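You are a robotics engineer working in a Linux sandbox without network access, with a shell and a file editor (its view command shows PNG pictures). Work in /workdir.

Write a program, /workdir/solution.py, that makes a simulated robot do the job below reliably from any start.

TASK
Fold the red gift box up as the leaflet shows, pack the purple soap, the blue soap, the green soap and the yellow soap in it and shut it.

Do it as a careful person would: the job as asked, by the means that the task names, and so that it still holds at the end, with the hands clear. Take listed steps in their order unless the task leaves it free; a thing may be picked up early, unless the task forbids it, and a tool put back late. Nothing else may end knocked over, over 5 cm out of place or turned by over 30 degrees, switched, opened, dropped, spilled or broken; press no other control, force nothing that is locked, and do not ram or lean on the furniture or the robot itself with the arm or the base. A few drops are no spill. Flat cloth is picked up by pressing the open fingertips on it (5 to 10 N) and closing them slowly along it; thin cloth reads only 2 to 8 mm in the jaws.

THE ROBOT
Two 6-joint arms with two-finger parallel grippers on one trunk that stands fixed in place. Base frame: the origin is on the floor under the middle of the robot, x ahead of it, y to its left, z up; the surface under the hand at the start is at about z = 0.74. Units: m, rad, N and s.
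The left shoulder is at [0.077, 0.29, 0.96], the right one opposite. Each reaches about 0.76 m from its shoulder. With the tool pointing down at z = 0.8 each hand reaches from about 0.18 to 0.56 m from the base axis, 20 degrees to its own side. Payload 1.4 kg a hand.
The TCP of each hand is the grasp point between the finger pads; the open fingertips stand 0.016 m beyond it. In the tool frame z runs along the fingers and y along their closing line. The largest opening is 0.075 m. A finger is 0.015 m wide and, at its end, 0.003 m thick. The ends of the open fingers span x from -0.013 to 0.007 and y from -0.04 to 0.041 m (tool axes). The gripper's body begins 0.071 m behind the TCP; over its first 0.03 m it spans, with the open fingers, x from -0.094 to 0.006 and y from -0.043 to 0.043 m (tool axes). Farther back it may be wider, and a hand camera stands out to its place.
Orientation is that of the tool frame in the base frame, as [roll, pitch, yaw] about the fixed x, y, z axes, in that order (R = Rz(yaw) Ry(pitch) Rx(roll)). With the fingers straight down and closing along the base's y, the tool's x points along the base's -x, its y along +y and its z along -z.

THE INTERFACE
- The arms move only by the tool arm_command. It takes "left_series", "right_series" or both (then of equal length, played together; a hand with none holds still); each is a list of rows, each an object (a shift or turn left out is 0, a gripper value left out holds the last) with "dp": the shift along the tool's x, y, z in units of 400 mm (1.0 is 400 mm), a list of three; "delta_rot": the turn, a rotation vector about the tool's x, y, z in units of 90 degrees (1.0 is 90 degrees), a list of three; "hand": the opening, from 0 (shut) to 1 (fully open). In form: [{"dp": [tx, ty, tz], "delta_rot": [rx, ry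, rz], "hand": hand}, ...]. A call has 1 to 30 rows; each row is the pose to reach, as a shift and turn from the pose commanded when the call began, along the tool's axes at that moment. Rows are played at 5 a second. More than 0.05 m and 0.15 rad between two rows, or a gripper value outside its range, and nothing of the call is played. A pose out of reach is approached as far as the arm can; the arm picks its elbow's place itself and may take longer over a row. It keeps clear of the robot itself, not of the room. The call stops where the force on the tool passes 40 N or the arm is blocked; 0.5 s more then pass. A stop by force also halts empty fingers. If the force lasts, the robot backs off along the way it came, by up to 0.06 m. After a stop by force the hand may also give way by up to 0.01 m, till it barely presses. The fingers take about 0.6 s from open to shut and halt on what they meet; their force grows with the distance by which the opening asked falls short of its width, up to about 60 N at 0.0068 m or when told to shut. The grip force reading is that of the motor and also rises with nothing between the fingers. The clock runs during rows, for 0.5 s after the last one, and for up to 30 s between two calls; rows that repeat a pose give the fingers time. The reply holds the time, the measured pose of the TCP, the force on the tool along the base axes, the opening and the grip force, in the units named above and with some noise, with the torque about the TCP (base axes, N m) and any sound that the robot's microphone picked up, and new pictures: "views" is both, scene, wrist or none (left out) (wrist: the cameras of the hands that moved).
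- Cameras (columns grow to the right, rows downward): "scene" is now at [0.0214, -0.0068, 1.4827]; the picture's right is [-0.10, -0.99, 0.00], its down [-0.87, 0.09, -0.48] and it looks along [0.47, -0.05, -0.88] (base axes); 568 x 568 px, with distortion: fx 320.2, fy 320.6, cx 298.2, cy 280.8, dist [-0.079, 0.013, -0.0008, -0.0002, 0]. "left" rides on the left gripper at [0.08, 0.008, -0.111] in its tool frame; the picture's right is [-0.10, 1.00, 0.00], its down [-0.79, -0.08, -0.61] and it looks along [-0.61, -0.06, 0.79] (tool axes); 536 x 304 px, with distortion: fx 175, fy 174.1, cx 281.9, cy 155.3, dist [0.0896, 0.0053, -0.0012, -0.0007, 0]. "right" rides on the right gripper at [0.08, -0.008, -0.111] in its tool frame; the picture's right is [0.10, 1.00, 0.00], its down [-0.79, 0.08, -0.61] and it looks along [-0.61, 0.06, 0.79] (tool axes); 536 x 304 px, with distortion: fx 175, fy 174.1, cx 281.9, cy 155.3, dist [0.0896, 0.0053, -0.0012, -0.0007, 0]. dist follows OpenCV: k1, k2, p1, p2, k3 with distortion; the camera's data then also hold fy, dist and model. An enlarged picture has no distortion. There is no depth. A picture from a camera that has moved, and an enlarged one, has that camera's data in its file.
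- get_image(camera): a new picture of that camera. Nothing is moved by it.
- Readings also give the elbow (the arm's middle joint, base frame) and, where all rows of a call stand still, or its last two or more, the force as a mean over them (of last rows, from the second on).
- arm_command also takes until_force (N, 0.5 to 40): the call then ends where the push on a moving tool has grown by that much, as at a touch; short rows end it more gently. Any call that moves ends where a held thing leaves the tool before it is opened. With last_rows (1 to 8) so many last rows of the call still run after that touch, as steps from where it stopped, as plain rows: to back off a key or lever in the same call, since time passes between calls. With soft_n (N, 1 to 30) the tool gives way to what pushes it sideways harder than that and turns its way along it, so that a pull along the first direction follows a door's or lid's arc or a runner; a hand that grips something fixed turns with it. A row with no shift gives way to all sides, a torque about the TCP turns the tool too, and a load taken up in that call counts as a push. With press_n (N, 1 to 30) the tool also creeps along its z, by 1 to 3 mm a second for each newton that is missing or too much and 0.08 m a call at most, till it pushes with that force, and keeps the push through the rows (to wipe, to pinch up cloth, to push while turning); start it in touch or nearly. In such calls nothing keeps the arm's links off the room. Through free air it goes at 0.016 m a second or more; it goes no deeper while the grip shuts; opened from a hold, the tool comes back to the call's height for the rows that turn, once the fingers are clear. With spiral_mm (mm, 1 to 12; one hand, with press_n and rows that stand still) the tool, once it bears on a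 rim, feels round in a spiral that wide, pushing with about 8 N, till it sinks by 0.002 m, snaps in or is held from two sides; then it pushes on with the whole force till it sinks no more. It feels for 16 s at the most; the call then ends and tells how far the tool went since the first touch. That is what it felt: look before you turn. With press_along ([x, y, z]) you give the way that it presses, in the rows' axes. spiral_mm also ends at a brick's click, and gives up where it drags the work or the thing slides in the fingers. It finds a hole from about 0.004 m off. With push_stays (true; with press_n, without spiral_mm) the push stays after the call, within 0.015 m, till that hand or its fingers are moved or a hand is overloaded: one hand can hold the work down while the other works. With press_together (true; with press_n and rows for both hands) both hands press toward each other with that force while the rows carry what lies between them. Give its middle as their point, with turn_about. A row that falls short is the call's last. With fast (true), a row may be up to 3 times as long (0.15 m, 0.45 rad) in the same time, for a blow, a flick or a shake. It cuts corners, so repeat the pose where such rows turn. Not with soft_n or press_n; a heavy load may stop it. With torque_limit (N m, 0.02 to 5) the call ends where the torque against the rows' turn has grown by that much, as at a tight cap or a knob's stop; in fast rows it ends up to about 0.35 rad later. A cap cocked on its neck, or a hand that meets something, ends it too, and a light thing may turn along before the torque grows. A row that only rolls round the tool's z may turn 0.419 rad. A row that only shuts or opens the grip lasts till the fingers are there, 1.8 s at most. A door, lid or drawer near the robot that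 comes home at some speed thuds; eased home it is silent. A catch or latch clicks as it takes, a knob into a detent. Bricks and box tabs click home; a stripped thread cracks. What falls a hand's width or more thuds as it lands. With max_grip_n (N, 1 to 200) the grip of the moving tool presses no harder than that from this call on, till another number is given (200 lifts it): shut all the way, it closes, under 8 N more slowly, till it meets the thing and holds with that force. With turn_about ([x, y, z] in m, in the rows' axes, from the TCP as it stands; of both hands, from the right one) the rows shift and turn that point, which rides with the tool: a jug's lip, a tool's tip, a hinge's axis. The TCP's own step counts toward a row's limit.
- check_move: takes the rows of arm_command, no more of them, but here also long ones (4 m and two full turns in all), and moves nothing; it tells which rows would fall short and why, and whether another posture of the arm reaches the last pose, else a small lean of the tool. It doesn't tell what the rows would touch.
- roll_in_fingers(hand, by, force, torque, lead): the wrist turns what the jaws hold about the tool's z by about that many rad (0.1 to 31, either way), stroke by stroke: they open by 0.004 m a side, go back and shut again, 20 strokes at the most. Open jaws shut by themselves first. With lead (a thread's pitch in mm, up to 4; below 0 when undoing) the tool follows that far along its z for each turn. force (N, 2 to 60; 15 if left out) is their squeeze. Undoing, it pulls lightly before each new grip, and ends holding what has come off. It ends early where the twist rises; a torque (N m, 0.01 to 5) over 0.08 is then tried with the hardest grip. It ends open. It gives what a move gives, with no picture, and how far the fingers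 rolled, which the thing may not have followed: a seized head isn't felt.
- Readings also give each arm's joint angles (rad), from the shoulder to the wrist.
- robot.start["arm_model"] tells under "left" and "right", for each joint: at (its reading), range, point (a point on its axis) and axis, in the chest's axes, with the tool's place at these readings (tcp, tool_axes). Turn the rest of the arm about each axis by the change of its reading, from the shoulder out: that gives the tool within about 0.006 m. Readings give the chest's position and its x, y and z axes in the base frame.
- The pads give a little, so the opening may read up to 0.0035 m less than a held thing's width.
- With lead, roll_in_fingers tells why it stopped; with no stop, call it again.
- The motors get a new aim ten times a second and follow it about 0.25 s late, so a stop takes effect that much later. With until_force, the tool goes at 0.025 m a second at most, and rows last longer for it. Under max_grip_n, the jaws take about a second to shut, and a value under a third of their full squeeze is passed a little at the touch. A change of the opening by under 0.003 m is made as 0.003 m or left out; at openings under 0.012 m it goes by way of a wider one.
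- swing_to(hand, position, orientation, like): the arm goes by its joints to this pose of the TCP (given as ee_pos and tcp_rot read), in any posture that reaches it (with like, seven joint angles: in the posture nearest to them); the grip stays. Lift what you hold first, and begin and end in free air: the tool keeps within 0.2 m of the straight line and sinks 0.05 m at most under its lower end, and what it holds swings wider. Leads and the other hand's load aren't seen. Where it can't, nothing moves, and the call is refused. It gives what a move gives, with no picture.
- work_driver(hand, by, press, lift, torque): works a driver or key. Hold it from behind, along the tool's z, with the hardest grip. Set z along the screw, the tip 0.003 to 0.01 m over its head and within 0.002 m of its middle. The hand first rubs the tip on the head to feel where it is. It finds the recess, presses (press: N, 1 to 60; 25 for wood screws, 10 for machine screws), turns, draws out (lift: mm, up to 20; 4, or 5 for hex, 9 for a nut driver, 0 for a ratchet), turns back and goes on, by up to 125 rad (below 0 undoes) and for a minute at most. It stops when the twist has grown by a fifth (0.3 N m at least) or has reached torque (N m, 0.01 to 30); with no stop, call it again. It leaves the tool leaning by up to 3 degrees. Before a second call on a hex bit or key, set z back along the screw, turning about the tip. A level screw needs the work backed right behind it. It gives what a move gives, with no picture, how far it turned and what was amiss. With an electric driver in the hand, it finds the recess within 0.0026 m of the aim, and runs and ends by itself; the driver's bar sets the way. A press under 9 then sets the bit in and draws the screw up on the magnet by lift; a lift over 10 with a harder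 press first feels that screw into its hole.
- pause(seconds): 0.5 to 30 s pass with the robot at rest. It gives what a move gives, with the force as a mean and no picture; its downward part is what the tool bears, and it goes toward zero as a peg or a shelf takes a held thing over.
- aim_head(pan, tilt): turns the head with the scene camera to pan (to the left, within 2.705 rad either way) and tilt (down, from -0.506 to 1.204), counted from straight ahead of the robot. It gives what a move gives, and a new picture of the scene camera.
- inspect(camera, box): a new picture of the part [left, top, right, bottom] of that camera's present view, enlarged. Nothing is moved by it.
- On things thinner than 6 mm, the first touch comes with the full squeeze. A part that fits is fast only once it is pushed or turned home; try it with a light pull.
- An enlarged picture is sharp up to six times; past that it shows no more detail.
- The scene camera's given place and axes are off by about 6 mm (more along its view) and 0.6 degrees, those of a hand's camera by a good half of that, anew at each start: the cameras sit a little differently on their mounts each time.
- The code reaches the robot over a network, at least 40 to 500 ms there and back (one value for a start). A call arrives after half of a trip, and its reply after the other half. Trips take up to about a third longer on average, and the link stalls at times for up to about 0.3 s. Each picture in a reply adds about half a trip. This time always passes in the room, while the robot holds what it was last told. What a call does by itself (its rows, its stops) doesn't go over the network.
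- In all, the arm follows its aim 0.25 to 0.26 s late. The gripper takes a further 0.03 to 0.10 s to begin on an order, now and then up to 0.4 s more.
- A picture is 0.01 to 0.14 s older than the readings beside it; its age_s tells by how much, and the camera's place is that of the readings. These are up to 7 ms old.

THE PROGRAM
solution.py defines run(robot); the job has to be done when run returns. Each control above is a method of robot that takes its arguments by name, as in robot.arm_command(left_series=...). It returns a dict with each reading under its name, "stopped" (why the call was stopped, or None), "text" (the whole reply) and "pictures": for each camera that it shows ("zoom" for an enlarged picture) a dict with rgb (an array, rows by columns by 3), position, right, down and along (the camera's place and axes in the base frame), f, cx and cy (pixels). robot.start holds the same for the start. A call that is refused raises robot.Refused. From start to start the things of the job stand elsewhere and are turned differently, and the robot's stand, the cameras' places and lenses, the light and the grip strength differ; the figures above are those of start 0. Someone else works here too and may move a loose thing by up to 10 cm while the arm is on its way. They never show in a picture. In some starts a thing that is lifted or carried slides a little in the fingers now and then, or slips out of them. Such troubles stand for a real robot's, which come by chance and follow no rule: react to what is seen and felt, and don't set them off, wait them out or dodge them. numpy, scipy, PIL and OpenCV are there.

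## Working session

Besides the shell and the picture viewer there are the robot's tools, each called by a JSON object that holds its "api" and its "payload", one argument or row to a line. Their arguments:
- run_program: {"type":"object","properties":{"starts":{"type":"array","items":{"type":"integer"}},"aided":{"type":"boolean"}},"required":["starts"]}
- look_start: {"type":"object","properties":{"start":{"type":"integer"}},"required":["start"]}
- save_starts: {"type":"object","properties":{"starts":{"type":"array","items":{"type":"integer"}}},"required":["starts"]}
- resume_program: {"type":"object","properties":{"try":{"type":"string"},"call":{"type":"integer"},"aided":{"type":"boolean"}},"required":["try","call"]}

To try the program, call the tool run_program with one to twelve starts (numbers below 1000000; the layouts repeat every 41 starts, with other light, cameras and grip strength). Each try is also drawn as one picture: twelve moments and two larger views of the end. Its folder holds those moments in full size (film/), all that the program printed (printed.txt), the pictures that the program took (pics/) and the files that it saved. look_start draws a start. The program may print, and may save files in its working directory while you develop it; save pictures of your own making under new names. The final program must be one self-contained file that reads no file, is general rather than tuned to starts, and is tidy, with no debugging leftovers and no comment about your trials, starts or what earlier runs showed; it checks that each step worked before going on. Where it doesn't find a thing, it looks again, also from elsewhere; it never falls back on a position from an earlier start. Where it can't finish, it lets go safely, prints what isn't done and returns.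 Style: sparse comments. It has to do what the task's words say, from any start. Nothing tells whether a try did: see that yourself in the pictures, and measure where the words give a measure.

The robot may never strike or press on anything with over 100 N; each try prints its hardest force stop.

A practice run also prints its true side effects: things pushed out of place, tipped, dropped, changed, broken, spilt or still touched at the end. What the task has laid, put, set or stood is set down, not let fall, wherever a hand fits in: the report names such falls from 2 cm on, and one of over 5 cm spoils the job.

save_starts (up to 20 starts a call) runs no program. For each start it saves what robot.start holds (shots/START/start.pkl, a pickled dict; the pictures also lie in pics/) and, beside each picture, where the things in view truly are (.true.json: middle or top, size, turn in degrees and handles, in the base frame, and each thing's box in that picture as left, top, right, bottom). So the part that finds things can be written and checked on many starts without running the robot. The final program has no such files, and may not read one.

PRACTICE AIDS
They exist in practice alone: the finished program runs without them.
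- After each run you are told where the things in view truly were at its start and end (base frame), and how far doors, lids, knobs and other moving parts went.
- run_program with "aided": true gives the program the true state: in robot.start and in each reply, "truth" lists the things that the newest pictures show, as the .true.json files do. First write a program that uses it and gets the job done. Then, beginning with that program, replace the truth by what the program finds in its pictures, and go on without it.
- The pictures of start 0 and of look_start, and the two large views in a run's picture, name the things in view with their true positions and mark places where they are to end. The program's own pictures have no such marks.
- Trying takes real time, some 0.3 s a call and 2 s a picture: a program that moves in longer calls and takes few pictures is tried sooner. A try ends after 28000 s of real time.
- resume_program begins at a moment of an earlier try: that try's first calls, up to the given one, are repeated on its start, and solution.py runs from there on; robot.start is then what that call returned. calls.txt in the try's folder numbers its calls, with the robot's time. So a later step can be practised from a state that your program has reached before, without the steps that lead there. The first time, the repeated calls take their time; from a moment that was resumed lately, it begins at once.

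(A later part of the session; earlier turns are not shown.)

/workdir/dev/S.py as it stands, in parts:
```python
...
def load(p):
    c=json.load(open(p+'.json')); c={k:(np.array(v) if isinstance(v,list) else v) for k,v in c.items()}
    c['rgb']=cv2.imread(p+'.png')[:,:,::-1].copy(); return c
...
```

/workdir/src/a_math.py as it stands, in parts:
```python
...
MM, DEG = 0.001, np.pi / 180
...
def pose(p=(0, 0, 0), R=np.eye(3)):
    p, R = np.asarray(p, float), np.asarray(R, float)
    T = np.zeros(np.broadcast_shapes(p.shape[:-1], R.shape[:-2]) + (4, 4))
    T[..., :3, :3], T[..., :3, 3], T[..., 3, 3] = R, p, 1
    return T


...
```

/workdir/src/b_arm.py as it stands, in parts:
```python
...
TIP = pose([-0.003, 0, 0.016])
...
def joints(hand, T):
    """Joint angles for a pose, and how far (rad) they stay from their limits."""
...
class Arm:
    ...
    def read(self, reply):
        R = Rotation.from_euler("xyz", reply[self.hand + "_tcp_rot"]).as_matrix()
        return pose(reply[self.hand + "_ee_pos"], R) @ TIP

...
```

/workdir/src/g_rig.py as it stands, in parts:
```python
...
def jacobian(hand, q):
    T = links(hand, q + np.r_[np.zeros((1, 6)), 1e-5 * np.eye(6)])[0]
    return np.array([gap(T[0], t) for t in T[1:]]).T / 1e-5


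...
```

```bash
cd /workdir; cat src/d_room.py src/e_camera.py src/f_see.py src/g_rig.py dev/x0.py dev/S.py
```

```text
SOAP = MM * np.array([68, 44, 21])
ROBOT_BLOCKS = [(pose([0.054, 0, 0.815]), np.array([0.114, 0.41, 0.042])),
                (pose([0, 0, 0.8]), np.array([0.045, 0.045, 0.75]))]
ROBOT_BLOCKS += [(pose([0.06, y, 0.9]), np.array([0.05, 0.05, 0.06])) for y in (-0.3, 0.3)]


def distances(P, blocks):
    """Signed distance of each point to the nearest block."""
    near = np.full(P.shape[:-1], 1.0)
    for T, half in blocks:
        d = np.abs((P - T[:3, 3]) @ T[:3, :3]) - half
        near = np.minimum(near, np.linalg.norm(np.maximum(d, 0), axis=-1) + np.minimum(d.max(-1), 0))
    return near


def apart(P, radii, Q, others):
    d = dot(P, P)[..., None] + dot(Q, Q)[..., None, :] - 2 * P @ np.swapaxes(Q, -1, -2)
    return (np.sqrt(np.maximum(d, 0)) - radii[:, None] - others).min((-1, -2))


class Room:
    """What the arms have to keep clear of. The edge's x axis points onto the table."""

    def __init__(self):
        self.edge = None
        self.leaflet = []
        self.soaps = {}

    def depth(self, P):
        return apply(inv(self.edge), P)[..., 0]

    def table(self):
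        if self.edge is None:
            return pose([0, 0, TABLE - 0.1]), np.array([2, 2, 0.1])
        return self.edge @ pose([1, 0, -0.05]), np.array([1, 2, 0.05])

    def clearance(self, hand, q, opening, box=None, other=None, without=(), touching=False):
        """Room to spare in each posture. With touching, the fingertips may meet box, soaps and table."""
        P = spheres(hand, q, opening)
        things = [self.table()] + (box.blocks(without) if box else [])
        things += [(T, SOAP / 2) for name, T in self.soaps.items() if name not in without]
        spare = distances(P, things) - RADII
        spare[..., N_FINGERS:] -= 0.006
        if touching:
            ends = np.flatnonzero(np.tile(FINGER[:, 2] > -0.02, 2))
            spare[..., ends] = 1
        spare = np.minimum(spare, distances(P, self.leaflet) - RADII - 0.015).min(-1)
        spare = np.minimum(spare, (distances(P[..., :-4, :], ROBOT_BLOCKS) - RADII[:-4] - 0.006).min(-1))
        spare = np.minimum(spare, apart(P[..., :N_HAND, :], RADII[:N_HAND], P[..., -7:, :], RADII[-7:]) - 0.005)
        if other is not None:
            spare = np.minimum(spare, apart(P, RADII, other, RADII) - 0.008)
        return spare


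def find_way(start, goal, spare, margin, rng):
    """A list of postures from start to goal between which nothing is in the way, or None."""
    margin = min(margin, spare(np.array([start, goal])).min() - 0.001)

    def free(a, b):
        steps = int(np.abs((b - a) * [1, 1, 0.7, 0.6, 0.5, 0.3]).max() / 0.02) + 2
        return (spare(np.linspace(a, b, steps)) > margin).all()

    low = np.maximum(np.minimum(start, goal) - 0.7, LOW + 0.1)
    high = np.minimum(np.maximum(start, goal) + 0.7, HIGH - 0.1)
    low[2], low[4], high[4] = max(low[2], 0.6), max(low[4], 0.35), min(high[4], 2.8)
    if free(start, goal):
        return [start, goal]
    trees = [[[start]], [[goal]]]
    for attempt in range(500):
        mine, theirs = trees[attempt % 2], trees[1 - attempt % 2]
        aim = rng.uniform(low, high)
        way = min(mine, key=lambda w: np.linalg.norm(w[-1] - aim))
        aim = way[-1] + (aim - way[-1]) * min(1, rng.uniform(0.2, 0.8) / np.linalg.norm(aim - way[-1]))
        if not free(way[-1], aim):
            continue
        mine.append(way + [aim])
        back = min(theirs, key=lambda w: np.linalg.norm(w[-1] - aim))
        if free(aim, back[-1]):
            way = (way + [aim] + back[::-1])[::-1 if attempt % 2 else 1]
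            short = way[:1]
            while len(way) > 1:
                way = way[next(i for i in range(len(way) - 1, 0, -1) if i == 1 or free(way[0], way[i])):]
                short.append(way[0])
            return short
    return None


def camera_pose(picture):
    R = Rotation.from_matrix(np.c_[picture["right"], picture["down"], picture["along"]]).as_matrix()
    return pose(picture["position"], R)


class View:
    """A picture with the pose that its camera is believed to have."""

    def __init__(self, picture, T, white=None):
        self.T = T
        self.f = np.array([picture["f"], picture.get("fy", picture["f"])])
        self.centre = np.array([picture["cx"], picture["cy"]])
        self.dist = np.zeros(5) if picture.get("dist") is None else np.array(picture["dist"], float)
        self.rgb = cv2.GaussianBlur(picture["rgb"].astype(np.float32), (0, 0), 0.7) + 4
        self.size = np.array(self.rgb.shape[1::-1])
        self.white = self.neutral() if white is None else white
        self.rgb /= self.white

    def neutral(self):
        """The colour of the walls and the floor, which are grey."""
        pixels = self.rgb[::4, ::4].reshape(-1, 3)
        pixels = pixels[(pixels.sum(1) > np.percentile(pixels.sum(1), 50)) & (pixels.max(1) < 254)]
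        tint = np.log(pixels / pixels[:, 1:2])
        middle = np.median(tint, 0)
        return np.exp(np.median(tint[np.abs(tint - middle).max(1) < 0.08], 0)).astype(np.float32)

    def project(self, P, T=None):
        T = self.T if T is None else T
        local = (np.asarray(P, float) - T[:3, 3]) @ T[:3, :3]
        x, y = np.moveaxis(local[..., :2] / np.maximum(local[..., 2:], 1e-3), -1, 0)
        k1, k2, p1, p2, k3 = self.dist
        r2 = np.minimum(x * x + y * y, 4)
        s = 1 + r2 * (k1 + r2 * (k2 + r2 * k3))
        return np.stack([x * s + 2 * p1 * x * y + p2 * (r2 + 2 * x * x),
                         y * s + p1 * (r2 + 2 * y * y) + 2 * p2 * x * y], -1) * self.f + self.centre

    def on_plane(self, pixels, z):
        xy = (np.asarray(pixels, float).reshape(-1, 1, 2) - self.centre) / self.f
        xy = cv2.undistortPoints(xy, np.eye(3), self.dist)[:, 0]
        rays = np.c_[xy, np.ones(len(xy))] @ self.T[:3, :3].T
        return self.T[:3, 3] + rays * ((z - self.T[2, 3]) / np.minimum(rays[:, 2:], -1e-3))

    def inside(self, pixels, border=2):
        return ((pixels > border) & (pixels < self.size - 1 - border)).all(-1)

    def sample(self, pixels):
        where = [pixels[..., 1], pixels[..., 0]]
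        return np.stack([map_coordinates(self.rgb[..., i], where, order=1, mode="nearest") for i in range(3)], -1)


def tints(rgb):
    return np.log(rgb[..., 0] / rgb[..., 1]), np.log(rgb[..., 1] / rgb[..., 2])


def is_red(rgb):
    warm, yellow = tints(rgb)
    return (warm > 0.5) & (yellow > -0.2) & (yellow < 0.4)


def is_wood(rgb):
    warm, yellow = tints(rgb)
    return (np.abs(warm - 0.15) < 0.11) & (np.abs(yellow - 0.25) < 0.12) & (rgb[..., 1] > 35)


def rim_points(step=0.005):
    """Points along the panels' outlines with their outward directions, in each panel's own axes."""
    panel, points, outward = [], [], []
    for i, name in enumerate(PANELS):
        for a, b in zip(OUTLINE[name], np.roll(OUTLINE[name], -1, 0)):
            n = int(np.linalg.norm(b - a) / step)
            for t in (np.arange(n) + 0.5) / n if n > 1 else ():
                panel.append(i)
                points.append(a + (b - a) * t)
                outward.append(np.cross(unit(b - a), UP))
    return np.array(panel), np.array(points), np.array(outward)


RIM_PANEL, RIM_POINTS, RIM_OUT = rim_points()


def first_hit(F, eye, P):
    """Which panel each ray from the eye through P meets first (-1: none), and at what part of the way."""
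    hit, part = np.full(len(P), -1), np.full(len(P), 9.0)
    for i, name in enumerate(PANELS):
        R, origin = F[i, :3, :3], F[i, :3, 3]
        e, d = (eye - origin) @ R, (P - eye) @ R
        middle, half = EXTENT[name][0][:3, 3], EXTENT[name][1]
        d = np.where(np.abs(d) < 1e-9, 1e-9, d)
        a, b = (middle - half - e) / d, (middle + half - e) / d
        t, end = np.minimum(a, b).max(1), np.maximum(a, b).min(1)
        met = (t < end) & (t > 0) & (t < part)
        if name[:4] in ("wing", "flap", "inne") or "ear" in name:
            for k in np.flatnonzero(met):
                at = (e + d[k] * (t[k] + end[k]) / 2)[:2] / MM
                met[k] = cv2.pointPolygonTest(np.float32(OUTLINE[name][:, :2] / MM), at, True) > -0.5
        hit[met], part[met] = i, t[met]
    return hit, part


def hidden(eye, P, balls):
    """Whether the robot is in the way from the eye to each point."""
    ray = P - eye
    length = np.linalg.norm(ray, axis=1)
    ray = ray / length[:, None]
    out = np.zeros(len(P), bool)
    if balls is not None:
        centres = balls[:, :3] - eye
        along = np.clip(ray @ centres.T, 0.03, length[:, None])
        miss = dot(centres, centres) - 2 * along * (ray @ centres.T) + along ** 2
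        out = (miss < (balls[:, 3] + 0.005) ** 2).any(1)
    if eye[2] > 1.3:
        out |= (eye + ray * ((0.85 - eye[2]) / ray[:, 2:]))[:, 0] < 0.168
    return out


def stacked(box):
    return np.array(list(box.frames().values()))


def placed(F, panel, local):
    return (F[panel, :3, :3] @ local[..., None])[..., 0] + F[panel, :3, 3]


def contour(view, T, box, balls):
    """The edges that the camera should see: panel, point, pixel, outward normal and what lies beyond."""
    F, eye = stacked(box), T[:3, 3]
    R = F[RIM_PANEL, :3, :3]
    toward = ((eye - placed(F, RIM_PANEL, RIM_POINTS))[:, None] @ R)[:, 0]
    face = np.sign(toward[:, 2:]) * np.where(dot(toward, RIM_OUT) > 0, -1, 1)[:, None]
    local = RIM_POINTS + face * UP * HALF_CARD
    P = placed(F, RIM_PANEL, local)
    along, out = (R @ np.cross(UP, RIM_OUT)[..., None])[..., 0], (R @ RIM_OUT[..., None])[..., 0]
    aside = unit(np.cross(along, P - eye))
    aside *= np.sign(dot(aside, out + R[..., 2] * face))[:, None]
    pixel = view.project(P, T)
    tangent = view.project(P + MM * along, T) - pixel
    normal = unit(tangent[:, ::-1] * [1, -1] + 1e-9)
    normal *= np.sign(dot(view.project(P + MM * aside, T) - pixel, normal))[:, None]
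    keep = view.inside(pixel, 5) & ((P - eye) @ T[:3, 2] > 0.03) & (np.abs(dot(along, unit(P - eye))) < 0.95)
    keep[keep] = ~hidden(eye, P[keep], balls)
    panel, local, P, aside, pixel, normal = (v[keep] for v in (RIM_PANEL, local, P, aside, pixel, normal))
    own, part = first_hit(F, eye, P - 1.2 * MM * aside)
    beyond = first_hit(F, eye, P + 3.5 * MM * aside)[0]
    keep = (own == panel) & ((beyond < 0) | (np.abs(dot(F[beyond, :3, 2], F[panel, :3, 2])) < 0.9))
    return tuple(v[keep] for v in (panel, local, pixel, normal, beyond))


def match_edges(view, T, box, balls, reach):
    """For each expected edge point the nearby edge in the picture, with a weight."""
    panel, local, pixel, normal, beyond = contour(view, T, box, balls)
    s = np.arange(-reach - 3, reach + 3.1, 0.5)
    rgb = view.sample(pixel[:, None] + s[None, :, None] * normal[:, None])
    warm, shade, s = tints(rgb)[0], np.log(rgb[..., 0]), s[6:-6]
    inner, outer = np.s_[:, 3:-9], np.s_[:, 9:-3]
    outline = (warm[inner] - warm[outer]) * (is_red(rgb[:, 1:-11]) & ~is_red(rgb[:, 11:-1]))
    fold = np.abs(shade[inner] - shade[outer]) * (is_red(rgb[inner]) & is_red(rgb[outer]))
    strength = np.where((beyond < 0)[:, None], outline / 0.2, fold / 0.07)
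    j, i = np.argmax(strength * np.exp(-0.5 * (s / reach) ** 2), 1), np.arange(len(panel))
    window = rgb[i[:, None], j[:, None] + np.arange(1, 12)]
    level = np.where((beyond < 0)[:, None], window[..., 1] - 0.4 * window[..., 0], window[..., 0])
    step = level[:, -1:] - level[:, :1]
    share = np.clip((level - level[:, :1]) / np.where(np.abs(step) < 1, 1, step), -0.2, 1.2).mean(1)
    found = pixel + (s[j] + (0.5 - share) * 5.5)[:, None] * normal
    good = (strength[i, j] > 1) & view.inside(found, 3) & ((beyond >= 0) | (window[:, -1, 1] > window[:, 0, 1]))
    weight = np.where(beyond < 0, 1.0, 0.4)
    return (panel[good], local[good], found[good], normal[good], weight[good]), len(panel)


def fit(views, model, spread, balls, reaches, x=None):
    """Fits model(x), which gives a box and a pose for each view, to the edges in the views.
    Returns x, its uncertainty and the counts of matched and of expected edge points."""
    x = np.zeros(len(spread)) if x is None else x
    for reach in reaches:
        box, poses = model(x)
        matches = [match_edges(view, T, box, balls, reach) for view, T in zip(views, poses)]

        def misfit(x):
            box, poses = model(x)
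            F = stacked(box)
            return np.concatenate([
                dot(view.project(placed(F, panel, local), T) - found, normal) * weight
                for view, T, ((panel, local, found, normal, weight), _) in zip(views, poses, matches)])

        for _ in range(3):
            r = misfit(x)
            J = np.array([misfit(x + 0.01 * d) - r for d in np.diag(spread)]).T / 0.01
            w = 0.3 / (1 + (r / max(reach / 5, 0.6)) ** 2)
            H = J.T @ (J * w[:, None]) + np.eye(len(x))
            x = x - np.linalg.solve(H, J.T @ (r * w) + x / spread) * spread
    return x, np.sqrt(np.diag(np.linalg.inv(H))) * spread, int((np.abs(r) < 1).sum()), sum(n for _, n in matches)


def fit_camera(view, box, balls, loose=1.0):
    """The camera's true pose, found from the box in its picture."""
    spread = loose * np.r_[[0.01] * 3, [0.06] * 3]
    tries = [(0, 0)] if loose < 0.5 else [(0, 0), (0.06, 0), (-0.06, 0), (0, 0.06), (0, -0.06)]

    def model(x):
        return box, [nudged(view.T, x)]

    fits = [fit([view], model, spread, balls, (12, 8, 5, 3, 2), np.r_[0, 0, 0, view.T[:3, :2] @ t]) for t in tries]
    x, doubt, matched, expected = max(fits, key=lambda f: f[2])
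    return nudged(view.T, x), doubt, matched, expected


GRID = 0.0025
PLAN = np.stack(np.meshgrid(np.arange(-0.1, 1.0, GRID), np.arange(-0.8, 0.8, GRID), [TABLE], indexing="ij"), -1)[:, :, 0]


def from_above(view, balls):
    """The table's plane as seen from straight above, and where it is in sight."""
    pixels = view.project(PLAN)
    seen = view.inside(pixels) & ((PLAN - view.T[:3, 3]) @ view.T[:3, 2] > 0.3)
    seen[seen] = ~hidden(view.T[:3, 3], PLAN[seen], balls)
    return view.sample(pixels), seen


def find_edge(view, balls):
    """The table's edge on the robot's side, as a pose whose x axis points onto the table."""
    rgb, seen = from_above(view, balls)
    wood = cv2.medianBlur(np.uint8(is_wood(rgb) & seen), 5).astype(bool)
    warm, yellow = tints(rgb)
    floor = seen & (np.abs(warm) < 0.2) & (yellow < 0.1)
    border = wood & cv2.dilate(np.uint8(floor), np.ones((5, 5))).astype(bool)
    border &= ~cv2.erode(np.uint8(wood), np.ones((3, 3))).astype(bool)
    rim, top = PLAN[border][:, :2], PLAN[wood][::20, :2]
    if len(rim) < 40:
        return None
    best = (0, 0, 0)
    for angle in np.arange(-80, 80, 0.5) * DEG:
        inward = [np.cos(angle), np.sin(angle)]
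        depths = rim @ inward
        first = np.percentile(top @ inward, 1)
        for depth in first + np.arange(-0.02, 0.01, 0.002):
            best = max(best, ((np.abs(depths - depth) < 0.003).sum() * (0.03 < depth < 0.55), angle, depth))
    count, angle, depth = best
    if count < 30:
        return None
    inward = np.array([np.cos(angle), np.sin(angle)])
    line = rim[np.abs(rim @ inward - depth) < 0.004]
    normal = np.linalg.svd(line - line.mean(0))[2][1]
    normal *= np.sign(normal @ inward)
    depth = line.mean(0) @ normal
    return pose(np.r_[normal * depth * 1.02, TABLE], frame(UP, np.r_[normal, 0]))


STIFFNESS = np.array([300, 300, 300, 40, 20, 20.0])


def jacobian(hand, q):
    T = links(hand, q + np.r_[np.zeros((1, 6)), 1e-5 * np.eye(6)])[0]
    return np.array([gap(T[0], t) for t in T[1:]]).T / 1e-5


class Rig:
    """Moves the hands to true poses and keeps them clear of the room."""

    def __init__(self, robot):
        self.robot, self.reply = robot, robot.start
        self.arm = {hand: Arm(hand, robot.start) for hand in SIDE}
        self.asked = {hand: self.arm[hand].read(robot.start) for hand in SIDE}
        self.opening = {hand: robot.start[hand + "_opening"] for hand in SIDE}
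        self.room, self.box = Room(), None
        self.rng = np.random.default_rng(0)

    def call(self, name, **arguments):
        reply = getattr(self.robot, name)(**arguments)
        if "left_ee_pos" in reply:
            self.reply = reply
        return reply

    def where(self, hand):
        return self.arm[hand].true(self.arm[hand].read(self.reply))

    def aim(self, hand):
        return self.arm[hand].true(self.asked[hand])

    def posture(self, hand):
        return self.arm[hand].solve(self.where(hand))[0]

    def width(self, hand):
        return self.reply[hand + "_opening"]

    def body(self, hand):
        return spheres(hand, self.posture(hand), self.width(hand))

    def balls(self):
        return np.concatenate([np.c_[self.body(hand), RADII] for hand in SIDE])

    def loaded(self, hand, T, force, torque=(0, 0, 0)):
        """The pose to ask for so that the soft arm, standing at T, exerts this force and torque."""
        q = self.arm[hand].solve(T)[0]
        J = jacobian(hand, q)
        return nudged(T, J @ (J.T @ np.r_[force, torque] / STIFFNESS))

    def rows(self, hand, steps):
        start, out = self.asked[hand] @ inv(TIP), []
        for T, opening in steps:
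            step = inv(start) @ T @ inv(TIP)
            out.append({"dp": (step[:3, 3] / 0.4).tolist(), "delta_rot": (rotvec(step) / (np.pi / 2)).tolist(),
                        "hand": float(np.clip(opening / JAWS, 0, 1))})
        return out

    def play(self, paths, **options):
        """Plays lists of poses, or of (pose, opening), for one hand or both. Tells whether all went through."""
        steps = {hand: [(self.asked[hand], self.opening[hand])] for hand in paths}
        for row in zip(*paths.values()):
            goals = {hand: item if isinstance(item, tuple) else (item, steps[hand][-1][1])
                     for hand, item in zip(paths, row)}
            ways = {hand: gap(steps[hand][-1][0], self.arm[hand].order(T)) for hand, (T, _) in goals.items()}
            n = int(max(max(np.linalg.norm(d[:3]) / 0.046, np.linalg.norm(d[3:]) / 0.145) for d in ways.values())) + 1
            for hand, d in ways.items():
                steps[hand] += [(nudged(steps[hand][-1][0], d * (i + 1) / n), goals[hand][1]) for i in range(n)]
        for first in range(1, max(map(len, steps.values())), 30):
            part = {hand: steps[hand][first:first + 30] for hand in paths}
            reply = self.call("arm_command", **{h + "_series": self.rows(h, part[h]) for h in paths}, **options)
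            cut = reply["stopped"] or "out of reach" in reply["text"]
            for hand in paths:
                self.asked[hand], self.opening[hand] = part[hand][-1]
                if cut:
                    self.asked[hand] = self.arm[hand].read(reply)
            if cut:
                return False
        return True

    def move(self, hand, T, opening=None, step=0.04, rest=0, **options):
        opening = self.opening[hand] if opening is None else opening
        path = between(self.aim(hand), T, step, min(step * 5, 0.14)) + [T] * rest
        return self.play({hand: [(T, opening) for T in path]}, **options)

    def merit(self, hand, poses, opening, box=None, other="there", without=(), touching=False):
        """Millimetres of room to spare for each pose; near a joint's limit it counts as less."""
        q, room = self.arm[hand].solve(poses)
        merit = room * 80
        able = merit > 0
        other = self.body(OTHER[hand]) if isinstance(other, str) else other
        spare = self.room.clearance(hand, q[able], opening, box or self.box, other, without, touching)
        merit[able] = np.minimum(merit[able], spare / MM)
        return merit

    def travel(self, hand, T, opening=None, **options):
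        opening = self.opening[hand] if opening is None else opening
        arm, other = self.arm[hand], self.body(OTHER[hand])
        widest = max(opening, self.width(hand))
        start, goal = arm.solve(self.aim(hand))[0], arm.solve(T)[0]
        for margin in (0.02, 0.008, 0.0):
            way = find_way(start, goal, lambda q: self.room.clearance(hand, q, widest, self.box, other), margin, self.rng)
            if way:
                break
        else:
            raise Failed(f"there is no clear way for the {hand} hand")
        path = []
        for a, b in zip(way, way[1:]):
            poses = arm.at(np.linspace(a, b, 80))
            last = poses[0]
            for this, following in zip(poses, poses[1:]):
                d = gap(last, following)
                if np.linalg.norm(d[:3]) > 0.045 or np.linalg.norm(d[3:]) > 0.14:
                    path.append(this)
                    last = this
            path.append(poses[-1])
        return self.play({hand: [(T, opening) for T in path]}, **options)

    def look(self, camera):
        picture = self.call("get_image", camera=camera)["pictures"][camera]
        return picture


import pickle,base64,json
np.set_printoptions(precision=3,suppress=True,linewidth=200)
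NAMES={'right side':'side+','left side':'side-','right front ear':'front ear+','left front ear':'front ear-','right back ear':'back ear+','left back ear':'back ear-','front wall':'front','wall top':'rim','inner wall':'inner','back wall':'back','lid':'lid','right lid wing':'wing+','left lid wing':'wing-','lid flap':'flap'}
class Dev(Rig):
    def __init__(s,robot):
        super().__init__(robot); s.n=0; s.log=[]; s.truth={}; s.base=None
        if STATE:
            d=pickle.loads(base64.b64decode(STATE)); s.n=d['n']; s.asked=d['asked']; s.opening=d['opening']; s.extra=d['extra']
            for h in SIDE: s.arm[h].__dict__.update(d['arm'][h])
            s.room.__dict__.update(d['room']); s.box=Box(*d['box']); s.base=d['base']
        else: s.extra={}
    def mark(s,name):
        pickle.dump(dict(n=s.n,asked=s.asked,opening=s.opening,extra=s.extra,arm={h:s.arm[h].__dict__ for h in SIDE},room=s.room.__dict__,box=(s.box.T,s.box.angles),base=s.base),open(f'{name}.pkl','wb')); print('MARK',name,s.n); s.save()
    def save(s): pickle.dump(s.log,open('log.pkl','wb'))
    def call(s,name,**k):
        r=super().call(name,**k); s.n+=1
        more=[l for l in r['text'].split('\n') if not l.startswith(('left_','right_','chest','head pan','clock')) and 'joints allow' not in l]
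        if more and name=='arm_command': print('  !',s.n,' | '.join(more)[:200])
        s.log.append({'n':s.n,'name':name,**{a:b for a,b in r.items() if a not in('pictures','text')}})
        return r
    def play(s,paths,**k):
        ok=super().play(paths,**k); s.log[-1]['asked']=dict(s.asked); s.log[-1]['where']={h:s.where(h) for h in SIDE}; return ok
    def see(s,quiet=False,cam='scene',pose_too=True):
        r=s.call('get_image',camera=cam); T={t['name'][13:] or 'box':t for t in r['truth'] if t['name'].startswith('red')}
        s.pic=r['pictures'][cam]; s.truth=T
        for k,v in T.items():
            if k in NAMES: s.box.angles[NAMES[k]]=v['now']
        if 'box' in T and T['box']['tilt']<1 and pose_too:
            c=T['box']['centre']; B=lying(c[0],c[1],T['box']['yaw']*DEG); d=gap(s.box.T,B)
            if np.abs(d[:2]).max()>0.0012 or abs(d[5])>0.8*DEG or abs(d[2])>0.001 or np.abs(d[3:5]).max()>0.01: s.box.T=B
        if not quiet: print('   ',s.n,{NAMES[k]:v['now'] for k,v in T.items() if k in NAMES and abs(v['now'])>0.7},[T['box'][k] for k in('centre','yaw','tilt')] if 'box' in T else '')
        return T
    def sh(s,h,tag=''):
        B=s.box.T; W=inv(B)@s.where(h); e=gap(s.aim(h),s.where(h)); R=B[:3,:3].T
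        print(s.n,tag,h[0],(W[:3,3]*1000+[0,0,1.5]).round(1),'e',(R@e[:3]*1000).round(0),(R@e[3:]/DEG).round(0),'F',(R@s.reply[h+'_force']).round(0),'o',round(s.width(h)*1000,1))
    def zoom(s,cam,p,half):
        c=s.call('get_image',camera=cam)['pictures'][cam]; v=View(c,camera_pose(c),np.ones(3)); u=v.project(p); W,H=v.size; hh=half*H/W
        x=np.clip(u[0],half,W-half); y=np.clip(u[1],hh,H-hh)
        return s.call('inspect',camera=cam,box=[int(x-half),int(y-hh),int(x+half),int(y+hh)])['pictures']['zoom']
    def park(s,h):
        P=np.array([[x,SIDE[h]*y,z] for x in(0.15,0.2,0.25,0.3) for y in(0.3,0.38,0.46) for z in(0.95,1.0,1.05)])
        T=pose(P,frame(-UP,-unit((P-[0.06,0.3*SIDE[h],0])*[1,1,0]))); m=np.minimum(s.merit(h,T,JAWS),25)+30*np.abs(P[:,1]); s.travel(h,T[np.argmax(m)])
    def calibrate(s,h,n):
        arm=s.arm[h]; N=1500; rng=s.rng
        p=np.array([s.box.point(*x) for x in rng.uniform([-100,-170,50],[130,200,150],(N,3))]); a=rng.uniform(0,6.3,N); t=rng.uniform(0,0.9,N); y=rng.uniform(0,6.3,N)
        T=pose(p,frame(np.c_[np.sin(t)*np.cos(a),np.sin(t)*np.sin(a),-np.cos(t)],np.c_[np.cos(y),np.sin(y),0*y])); T=T[s.merit(h,T,JAWS)>18]
        pic=s.look(h); v=View(pic,None); rim=placed(stacked(s.box),RIM_PANEL,RIM_POINTS); keep=[]
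        for X in T:
            u=v.project(rim,X@arm.mount); keep.append((v.inside(u)&~((u[:,1]>130)&(abs(u[:,0]-280)<140))).mean())
        T=T[np.array(keep)>0.4]; Q=arm.solve(T)[0]; ch=[int(np.argmin(np.abs(Q-s.posture(h)).max(1)))]
        while len(ch)<n: ch.append(int(np.argmax(np.min([np.linalg.norm((Q-Q[i])*[2,2,1,1,1,0.6],axis=1) for i in ch],0))))
        while ch:
            i=min(ch,key=lambda i:np.abs(Q[i]-s.posture(h)).max()); ch.remove(i); s.travel(h,T[i],JAWS); s.learn(h)
        print(h,(arm.errors[:6]/DEG).round(1),(arm.errors[6:9]*1000).round(1),(arm.errors[12:]*1000).round(1))
    def learn(s,h,keep=True):
        arm=s.arm[h]; pic=s.look(h); rd=arm.read(s.reply); v=View(pic,arm.camera(rd),s.extra['white'][h])
        C,doubt,m,n=fit_camera(v,s.box,s.balls(),1.0 if len(arm.views)<2 else 0.4); d=gap(v.T@inv(arm.mount),C@inv(arm.mount))
        print('  ',h[0],m,n,(s.box.T[:3,:3].T@d[:3]*1000).round(1),(s.box.T[:3,:3].T@d[3:]/DEG).round(1))
        if keep and m>0.7*n and m>50: arm.learn(rd,C)
        return d
    def begin(s,n=7):
        st=s.robot.start; c=st['pictures']['scene']; v=View(c,camera_pose(c)); s.box=Box(np.eye(4)); s.extra['white']={h:View(st['pictures'][h],None).white for h in SIDE}; s.extra['white']['scene']=v.white
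        b=[t for t in st['truth'] if t['name']=='red gift box'][0]; s.box.T=lying(*b['centre'][:2],b['yaw']*DEG)
        v.T=fit_camera(v,s.box,s.balls(),0.4)[0]; s.room.edge=find_edge(v,s.balls())
        s.room.leaflet=[(s.room.edge@pose([0.343,0,0],turn([0,34*DEG,0]))@pose([0.1,0,0.165]),np.array([0.1,0.6,0.165]))]
        for i,t in enumerate(t for t in st['truth'] if t['name']=='soap'): s.room.soaps[i]=pose(t['centre'],turn([0,0,t['yaw']*DEG]))
        for h in SIDE: s.park(h)
        for h in SIDE: s.calibrate(h,n); s.park(h)
def tool(p,z,x): return pose(p,frame(np.asarray(z,float),np.asarray(x,float)))
import glob,json,pickle,os,sys
for _f in sorted(glob.glob('/workdir/src/[a-w]_*.py')): exec(compile(open(_f).read(),_f,'exec'))
np.set_printoptions(precision=3,suppress=True,linewidth=200)
def load(p):
    c=json.load(open(p+'.json')); c={k:(np.array(v) if isinstance(v,list) else v) for k,v in c.items()}
    c['rgb']=cv2.imread(p+'.png')[:,:,::-1].copy(); return c
def start(s): return pickle.load(open(f'/workdir/shots/{s}/start.pkl','rb'))
def truth(s): return json.load(open(f'/workdir/shots/{s}/pics/000_scene.true.json'))['things']
```

```bash
cd /workdir; ls runs runs/020_start34; cat runs/020_start34/printed.txt | tail -60; cat dev/p1.py
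```

```text
runs:
002_start1
005_start19
006_start19
007_start19
008_start4
009_start4
010_start4
011_start4
012_start4
013_start4
014_start34
015_start34
016_start34
017_start34
018_start0
018_start34
018_start4
019_start25
020_start34

runs/020_start34:
cal.pkl
calls.txt
film
film.png
log.pkl
pics
printed.txt
solution.py
   l 184 194 [2.1 5.2 1.8] [ 0.1 -0.   0. ]
   l 114 173 [-1.   2.3 -0.1] [ 0.2  0.4 -0. ]
left [-0.5  0.6  0.1  3.4  0.1 -0.1] [-1.7 -0.8  3.9] [12.9 -0.6 -1. ]
   r 102 109 [3.1 0.2 0.7] [-1.2 -0.1  0.8]
   r 130 140 [-2.7 -0.3 -4.1] [0.2 0.7 0.2]
   r 230 242 [ 2.6  0.6 -2.1] [0.7 0.6 0.1]
   r 110 115 [-0.4  3.1 -1.4] [ 0.6  0.  -0.2]
   r 179 194 [-9.4  0.9  0.8] [ 0.5  0.5 -0.3]
   r 158 169 [-2.2 -0.8  1.5] [-0.  -0.2 -0.3]
   r 119 137 [-1.1 -0.8 -0.7] [-0.2  0.   0.1]
right [-0.3  0.2 -0.   0.4 -1.  -1.4] [ 4.9 -1.7  1.3] [ 1.9 -1.8 -0.1]
MARK cal 34
36  r [ 0.8 18.5  9.9] e [ 1. -2.  1.] [-0.  0. -0.] F [-0.  0.  1.] o 0.0
   r 60 64 [-0.8  0.7  1.6] [0.1 0.  0.1]
38 (0, 0, -5) r [ 1.5 20.3  2. ] e [ 0. -1.  2.] [ 0. -0. -0.] F [2. 1. 2.] o 0.0
39 (0, 0, -12) r [ 1.4 20.9  1.3] e [-1. -1.  5.] [ 0.  0. -0.] F [ 1. -1. 10.] o 0.0
40 (0, 0, -22) r [ 2.3 21.1  0.2] e [-3. -2.  9.] [-0.  1. -0.] F [-0. -1. 18.] o 0.0
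   r 51 52 [-2.  -0.6  1.9] [-0.2  0.7  0.4]
42 (5, 0, -22) r [ 4.8 21.2 -0.4] e [-11.  -3.  10.] [-0.  3.  0.] F [-3. -3. 21.] o 0.0
   r 51 53 [-4.1 -0.6  2.6] [-0.2  1.1  0.1]
44 (-5, 0, -22) r [ 0.3 22.   0.3] e [ 6. -1.  8.] [-0. -1. -0.] F [ 4. -2. 18.] o 0.0
   r 50 52 [-0.1 -1.1  1.7] [-0.3  0.3  0.5]
46 (0, 5, -22) r [ 2.3 24.8 -1.3] e [ -3. -10.   8.] [-2.  1. -0.] F [ 1. -5. 22.] o 0.0
   r 49 51 [-1.7 -2.7  3.7] [-0.9  0.8  0.5]
48 (0, -5, -22) r [ 2.2 20.3  0.4] e [-3.  8.  9.] [ 2.  1. -0.] F [ 1.  1. 17.] o 0.0
   r 51 52 [-2.2 -0.1  1.6] [-0.   0.7  0.4]
50 (0, 0, -22) r [ 2.1 21.7 -0.1] e [-3. -2.  9.] [-0.  1. -0.] F [-1. -3. 21.] o 0.0
   r 50 52 [-1.8 -0.8  2.2] [-0.2  0.7  0.5]
52 (0, 0, -10) r [ 1.2 20.9  1.5] e [-1. -1.  4.] [-0.  0. -0.] F [-0. -3.  9.] o 0.0
    54 {} [[0.42, -0.153, 0.741], 137.0, 0]
56  r [-0.5 19.6  9.4] e [-1. -0.  0.] [-0.  0.  0.] F [0. 1. 1.] o 0.0
   r 69 77 [-0.9 -2.4 -0.6] [-0.3  0.3  0.3]
58 (0, 0, -5) r [ 1.  22.   2.2] e [ 1. -3.  4.] [-1. -0.  0.] F [-0.  2.  6.] o 0.0
59 (0, 0, -12) r [ 1.  22.3  1. ] e [  1. -11.  10.] [-3. -1.  0.] F [ 0.  4. 14.] o 0.0
60 (0, 0, -22) r [ 1.7 23.1 -0.5] e [  2. -21.  19.] [-6. -2.  1.] F [-1.  8. 26.] o 0.0
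   r 67 73 [-1.6 -1.3  4.2] [-0.7  0.1 -0.3]
62 (5, 0, -22) r [ 4.1 21.6 -0.7] e [ -8. -24.  19.] [-7.  0. -0.] F [-4.  9. 24.] o 0.0
   r 64 73 [-3.2 -0.4  4.6] [-0.6  0.5 -0.6]
64 (-5, 0, -22) r [ 1.3 21.  -0.5] e [ 13. -22.  19.] [-7. -5.  2.] F [ 3.  7. 23.] o 0.0
   r 62 72 [-0.8  0.2  4.1] [-0.5  0.1 -0.3]
66 (0, 5, -22) r [ 3.1 22.1 -1.2] e [  1. -30.  24.] [-9. -2.  1.] F [-0.  7. 27.] o 0.0
   r 65 74 [-2.2 -1.   5.1] [-0.8  0.4 -0.5]
68 (0, -5, -22) r [ 2.  20.5  0.5] e [  3. -15.  15.] [-5. -3.  1.] F [-0.  6. 15.] o 0.0
   r 62 72 [-1.3  0.6  3.4] [-0.4  0.2 -0.4]
70 (0, 0, -22) r [ 2.3 21.2 -0.4] e [  2. -23.  19.] [-7. -2.  1.] F [ 0.  5. 21.] o 0.0
   r 66 73 [-1.5 -0.2  4.3] [-0.5  0.2 -0.4]
72 (0, 0, -10) r [ 1.5 19.9  1.6] e [  1. -11.   9.] [-3. -1.  0.] F [-0.  2.  6.] o 0.0
    74 {} [[0.421, -0.151, 0.741], 137.0, 0]
77 [0, 0, 0, 0, 0, 0] r [-0.5 21.9  1.2] e [ 0. -3.  4.] [-1. -0.  0.] F [-2. -1.  8.] o 74.9
    78 {} [[0.421, -0.151, 0.741], 137.0, 0]
79 [0, 0, 0, 0, 0, 0.15] r [-2.9 20.6  1.2] e [-2. -4.  4.] [-1.  0. -1.] F [-1.  0.  8.] o 74.9
    80 {} [[0.421, -0.151, 0.741], 137.0, 0]
81 [0, 0, 0, 0, 0, 0.3] r [-6.3 18.4  1.6] e [-6. -5.  4.] [-1.  1. -1.] F [-2.  2. 10.] o 74.9
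    82 {} [[0.421, -0.151, 0.741], 137.0, 0]
83 [0, 0, 0, 0, 0, 0] r [ 0.1 21.7  1.2] e [ 1. -3.  4.] [-1. -1.  0.] F [-1.  0.  7.] o 74.9
    84 {} [[0.421, -0.151, 0.741], 137.0, 0]
85 [-0.015  0.014  0.     0.     0.     0.   ] r [11.3 19.9  1.9] e [-8. -5.  5.] [-1.  1.  0.] F [-5.  0. 10.] o 74.9
    86 {} [[0.417, -0.146, 0.741], 137.0, 0]
87 [-0.029  0.027  0.     0.     0.     0.   ] r [26.9 19.2  1.8] e [-12.  -6.   4.] [-1.  2.  0.] F [-7. -2. 14.] o 74.9
    88 {} [[0.408, -0.136, 0.741], 137.0, 0]
def run(robot):
    b=Dev(robot); b.begin(); b.mark('cal'); B=b.box; X,Y=B.way(1,0,0),B.way(0,1,0); h='right'
    for z,x in((-UP,Y),(-UP-0.6*Y,X)):
        T=max((tool(B.point(0,20,3),z,k*x) for k in(1,-1)),key=lambda T:b.merit(h,shifted(T,[[0,0,0.03]]),0)[0])
        b.travel(h,shifted(T,0.04*UP),0); b.move(h,shifted(T,0.006*UP),rest=1); b.sh(h); b.learn(h,False)
        for F in((0,0,-5),(0,0,-12),(0,0,-22),(5,0,-22),(-5,0,-22),(0,5,-22),(0,-5,-22),(0,0,-22),(0,0,-10)):
            b.move(h,b.loaded(h,T,B.T[:3,:3]@F),step=0.005,rest=2); b.sh(h,F)
            if F[2]==-22: b.learn(h,False)
        b.move(h,shifted(T,0.04*UP)); b.see()
    T=tool(B.point(0,20,3),-UP,Y) ; T=max((tool(B.point(0,20,3),-UP,k*X) for k in(1,-1)),key=lambda T:b.merit(h,shifted(T,[[0,0,0.03]]),0)[0])
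    b.travel(h,shifted(T,0.04*UP),JAWS); b.move(h,T,step=0.01)
    for d in([0,0,0,0,0,0],[0,0,0,0,0,0.15],[0,0,0,0,0,0.3],[0,0,0,0,0,0],np.r_[0.02*X,0,0,0],np.r_[0.04*X,0,0,0]):
        b.move(h,b.loaded(h,nudged(T,np.array(d)),(0,0,-10)),step=0.01,rest=1); b.sh(h,d); b.see(pose_too=False)
    b.save()
```

View /workdir/start0/pics/000_scene.png

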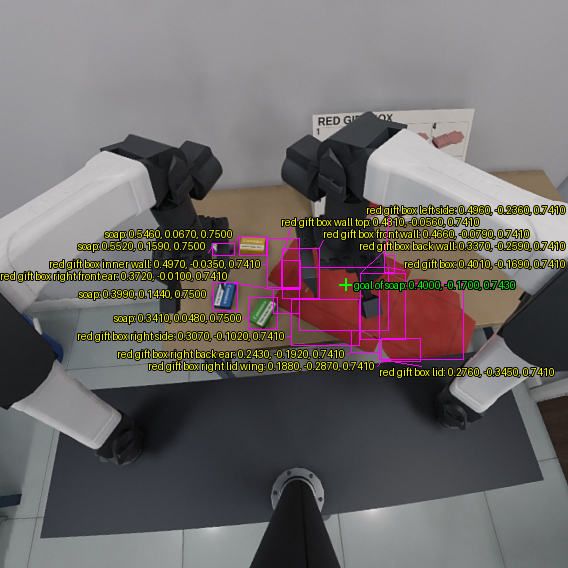

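```bash
cd /workdir; ls pics runs/020_start34/film runs/002_start1/pics | head -120; cat runs/020_start34/calls.txt | sed -n 30,38p | cut -c1-200
```

```text
pics:
m.png

runs/002_start1/pics:
000_left.json
000_left.png
000_right.json
000_right.png
000_scene.json
000_scene.png

runs/020_start34/film:
00_0s.png
01_12s.png
02_34s.png
03_44s.png
04_63s.png
05_74s.png
06_87s.png
07_100s.png
08_120s.png
09_122s.png
10_129s.png
11_131s.png
30 53.6 s arm_command
31 53.9 s get_image
32 56.2 s arm_command
33 56.5 s get_image
34 62.9 s arm_command
35 66.1 s arm_command
36 67.3 s arm_command
37 67.5 s get_image
38 69.3 s arm_command
```

View /workdir/runs/020_start34/film.png

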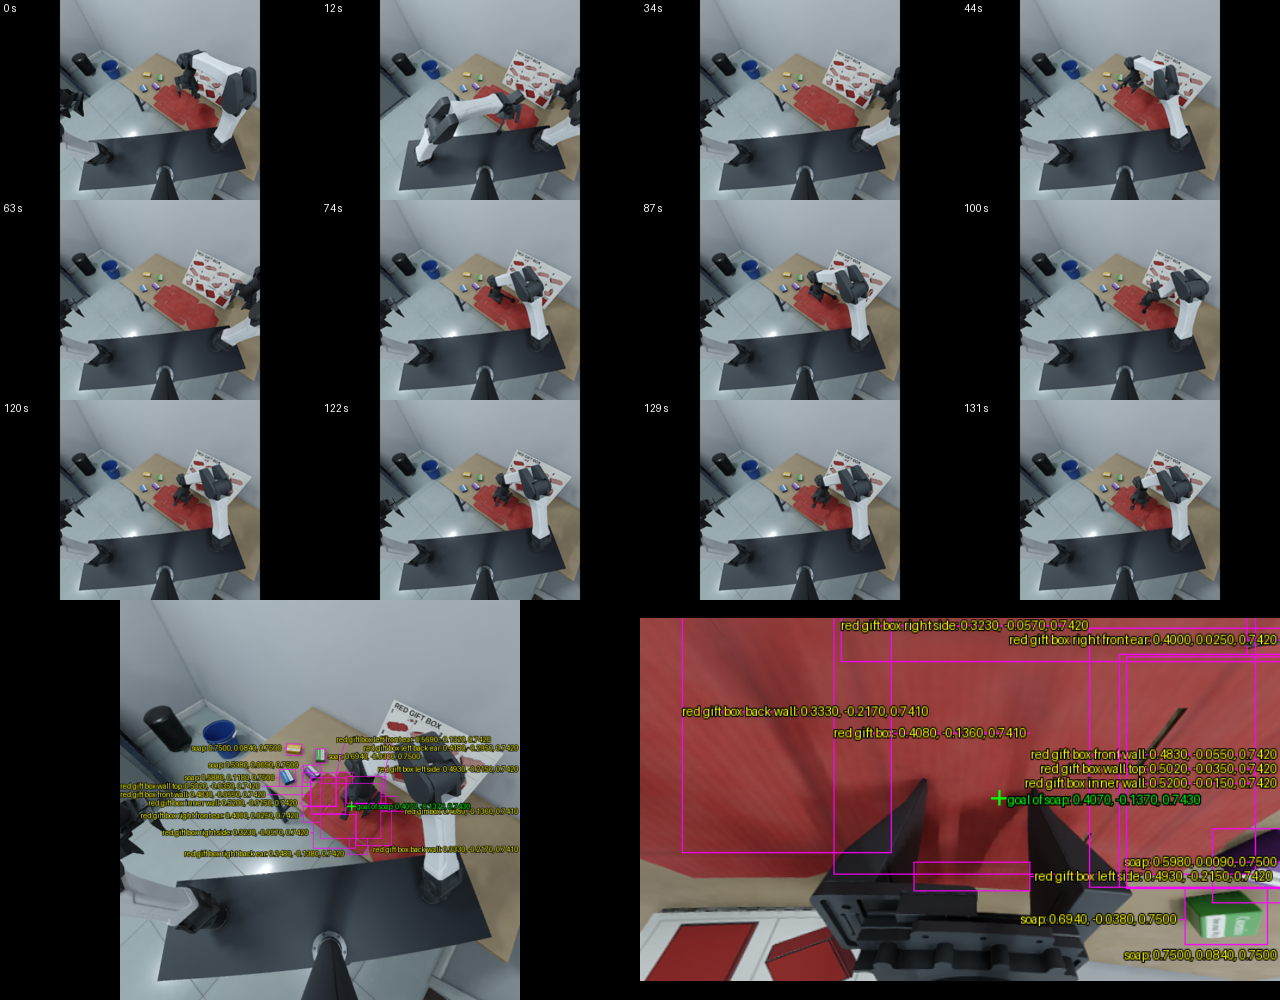

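```bash
cd /workdir; cat > dev/t10.py <<'E'
exec(open('/workdir/dev/S.py').read())
L=pickle.load(open('runs/020_start34/log.pkl','rb')); h='right'
A=[];B=[]
for r in L:
    if 'asked' in r and r['n']>35:
        R=Rotation.from_euler('xyz',r[h+'_tcp_rot']).as_matrix(); T=pose(r[h+'_ee_pos'],R)@TIP
        q=joints(h,T)[0]; qa=joints(h,r['asked'][h])[0]; J=jacobian(h,q)
        F=np.array(r[h+'_force']); M=np.array(r[h+'_wrist_torque'])+np.cross(np.array(r[h+'_ee_pos'])-T[:3,3],F)
        tau=J.T@np.r_[F,M]; A.append(q-qa); B.append(tau)
        print(r['n'],((q-qa)/DEG).round(2),tau.round(2),F,M.round(2))
A=np.array(A);B=np.array(B)
for i in range(6):
    k=np.polyfit(A[:,i],B[:,i],1); print(i,k,np.std(B[:,i]-np.polyval(k,A[:,i])))
E
python dev/t10.py
```

```text
36 [ 0.14 -0.15 -0.03 -0.09 -0.08  0.22] [-0.16 -0.27 -0.11  0.04  0.07 -0.01] [ 0.1 -0.4  0.8] [ 0.01  0.   -0.01]
38 [ 0.06 -0.15 -0.2   0.36 -0.02  0.14] [ 0.47 -0.24  0.51  0.55 -0.2   0.1 ] [-2.6  0.4  1.8] [ 0.01 -0.09 -0.02]
39 [ 0.03 -0.38 -0.63  0.98  0.36  0.22] [ 0.34 -3.58 -1.97  0.14 -0.02  0.06] [0.5 1.3 9.7] [ 0.    0.03 -0.04]
40 [ 0.06 -1.25 -0.33  0.86  0.66  0.21] [ 0.11 -6.37 -3.31  0.42  0.25  0.01] [ 0.8  0.7 17.7] [-0.02  0.02 -0.02]
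42 [-0.07 -1.19 -0.67  0.57  2.73 -0.32] [-0.55 -7.89 -4.75 -0.06  0.71 -0.11] [ 3.9  0.  20.6] [-0.1   0.02 -0.01]
44 [ 0.2  -1.27  0.01  1.4  -1.42  0.66] [ 1.51 -6.26 -3.17  0.49 -0.37  0.17] [-1.   4.1 17.6] [-0.08  0.01 -0.04]
46 [ 0.14 -1.23 -0.58 -0.42 -0.08  0.18] [ 1.02 -8.61 -5.2  -0.07 -0.04  0.03] [ 2.6  4.  22.5] [-0.05  0.04 -0.  ]
48 [-0.09 -0.71 -0.66  3.2   1.61  0.12] [ 0.06 -5.54 -2.16  1.03  0.28  0.05] [-1.4 -0.3 16.8] [-0.06  0.01 -0.02]
50 [ 0.03 -1.03 -0.59  1.19  0.71  0.23] [ 0.25 -7.83 -4.66  0.01  0.24 -0.03] [ 2.9  1.9 20.6] [-0.03  0.1  -0.01]
52 [-0.04 -0.59 -0.04  0.3   0.17  0.15] [ 0.38 -3.62 -2.61 -0.38  0.05 -0.05] [2.5 2.  8.7] [-0.08  0.07  0.03]
53 [-0.03  0.08 -0.01  0.17 -0.25  0.16] [-0.03  0.29  0.01 -0.2  -0.02  0.  ] [ 0.4  0.1 -1.2] [ 0.03 -0.05 -0.01]
55 [-0.    0.17  0.07 -0.19  0.14 -0.21] [-0.32 -0.08 -1.01 -0.55  0.28  0.05] [ 3.3  0.3 -1.2] [-0.06  0.09  0.02]
56 [ 0.04 -0.09  0.02 -0.16  0.11 -0.14] [-0.12 -0.21  0.05  0.06 -0.01 -0.  ] [-0.5 -0.5  1. ] [-0.03  0.01 -0.01]
58 [-0.01 -0.41 -0.03 -0.22 -1.05  0.21] [-0.38 -1.77 -0.69 -0.15 -0.33  0.12] [-0.9 -1.4  6.2] [-0.01  0.11 -0.01]
59 [-0.14 -0.72 -0.1  -1.38 -2.86  0.69] [-0.53 -3.96 -1.25 -0.29 -0.82  0.12] [-3.2 -2.8 14. ] [-0.07  0.03  0.01]
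60 [-0.35 -1.27 -0.37 -2.32 -5.68  1.07] [-1.65 -7.65 -2.84 -0.77 -1.31  0.31] [-4.5 -6.4 26.3] [-0.11  0.1  -0.04]
62 [-0.51 -1.22 -0.3  -4.3  -4.17  1.41] [-2.72 -7.05 -2.63 -0.81 -0.81  0.19] [-3.7 -9.4 24. ] [0.03 0.03 0.02]
64 [-0.03 -0.9  -0.44 -1.25 -8.04  1.34] [-0.2  -6.31 -1.61 -0.28 -1.76  0.26] [-6.4 -3.  22.9] [-0.04  0.02 -0.02]
66 [-0.2  -1.37 -0.57 -3.7  -7.27  1.79] [-1.16 -8.11 -3.21 -0.98 -1.68  0.32] [-4.3 -5.1 27.3] [-0.08  0.06  0.02]
68 [-0.41 -0.73 -0.61 -1.   -5.04  1.02] [-1.   -4.33 -1.3  -0.29 -0.9   0.16] [-3.5 -4.3 15.3] [0.09 0.03 0.02]
70 [-0.24 -1.12 -0.03 -3.48 -5.97  1.49] [-0.74 -6.24 -2.34 -0.7  -1.33  0.29] [-3.8 -3.5 21.3] [-0.11  0.08 -0.04]
72 [-0.1  -0.32 -0.18 -1.58 -2.96  0.93] [-0.42 -2.04 -0.9  -0.34 -0.4   0.07] [-0.9 -1.6  6.5] [ 0.07 -0.05  0.02]
73 [-0.16  0.07  0.06 -0.13 -0.18 -0.02] [-0.12  0.75  0.84  0.31  0.18 -0.09] [-1.1 -0.7 -1.9] [ 0.05 -0.1  -0.02]
75 [-0.19 -0.37  0.24 -0.32 -0.27 -0.33] [-0.19 -0.17 -0.52 -0.33  0.04  0.05] [ 1.6  0.1 -0.1] [ 0.01  0.08 -0.  ]
76 [-0.11 -0.5   0.32 -0.16 -0.21 -0.14] [-0.11 -0.15 -0.    0.08  0.01 -0.03] [-0.1 -0.4  0.6] [0.03 0.03 0.01]
77 [-0.1  -0.51 -0.14  0.14 -0.77 -0.23] [-0.51 -3.3  -2.25 -0.48 -0.23  0.06] [ 1.8 -0.7  7.8] [ 0.26 -0.16 -0.02]
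79 [-0.29 -0.65  0.03 -0.29 -0.47  1.01] [-0.49 -2.58 -1.3   0.25 -0.03  0.08] [ 0.6 -0.9  7.6] [-0.05  0.17 -0.1 ]
81 [-0.18 -0.55 -0.44 -0.4   0.45  0.88] [-1.11 -3.58 -1.73  0.17 -0.04  0.11] [ 0.3 -2.5  9.8] [ 0.32 -0.08 -0.18]
83 [-0.16 -0.34 -0.38  0.4  -1.12 -0.4 ] [-0.24 -2.64 -1.4  -0.01 -0.24 -0.  ] [ 0.2 -0.6  7.1] [ 0.16 -0.1  -0.01]
85 [-0.32 -0.53 -0.62 -0.33  0.69 -0.37] [-1.63 -4.09 -2.73 -0.44  0.24  0.03] [ 3.1 -3.4 10.3] [ 0.27 -0.01 -0.03]
87 [-0.42 -0.58 -0.66 -0.75  1.63 -0.68] [-1.98 -5.2  -3.88 -0.61  0.61 -0.01] [ 5.9 -3.4 13.5] [-0.11  0.35  0.05]
0 [246.824   0.084] 0.3931766333385785
1 [346.968   0.042] 1.0437867978399378
2 [199.257  -0.993] 1.150528215453278
3 [13.616 -0.037] 0.2586143128890714
4 [12.932  0.037] 0.12180827454907366
5 [8.178 0.023] 0.06265028807624738
```

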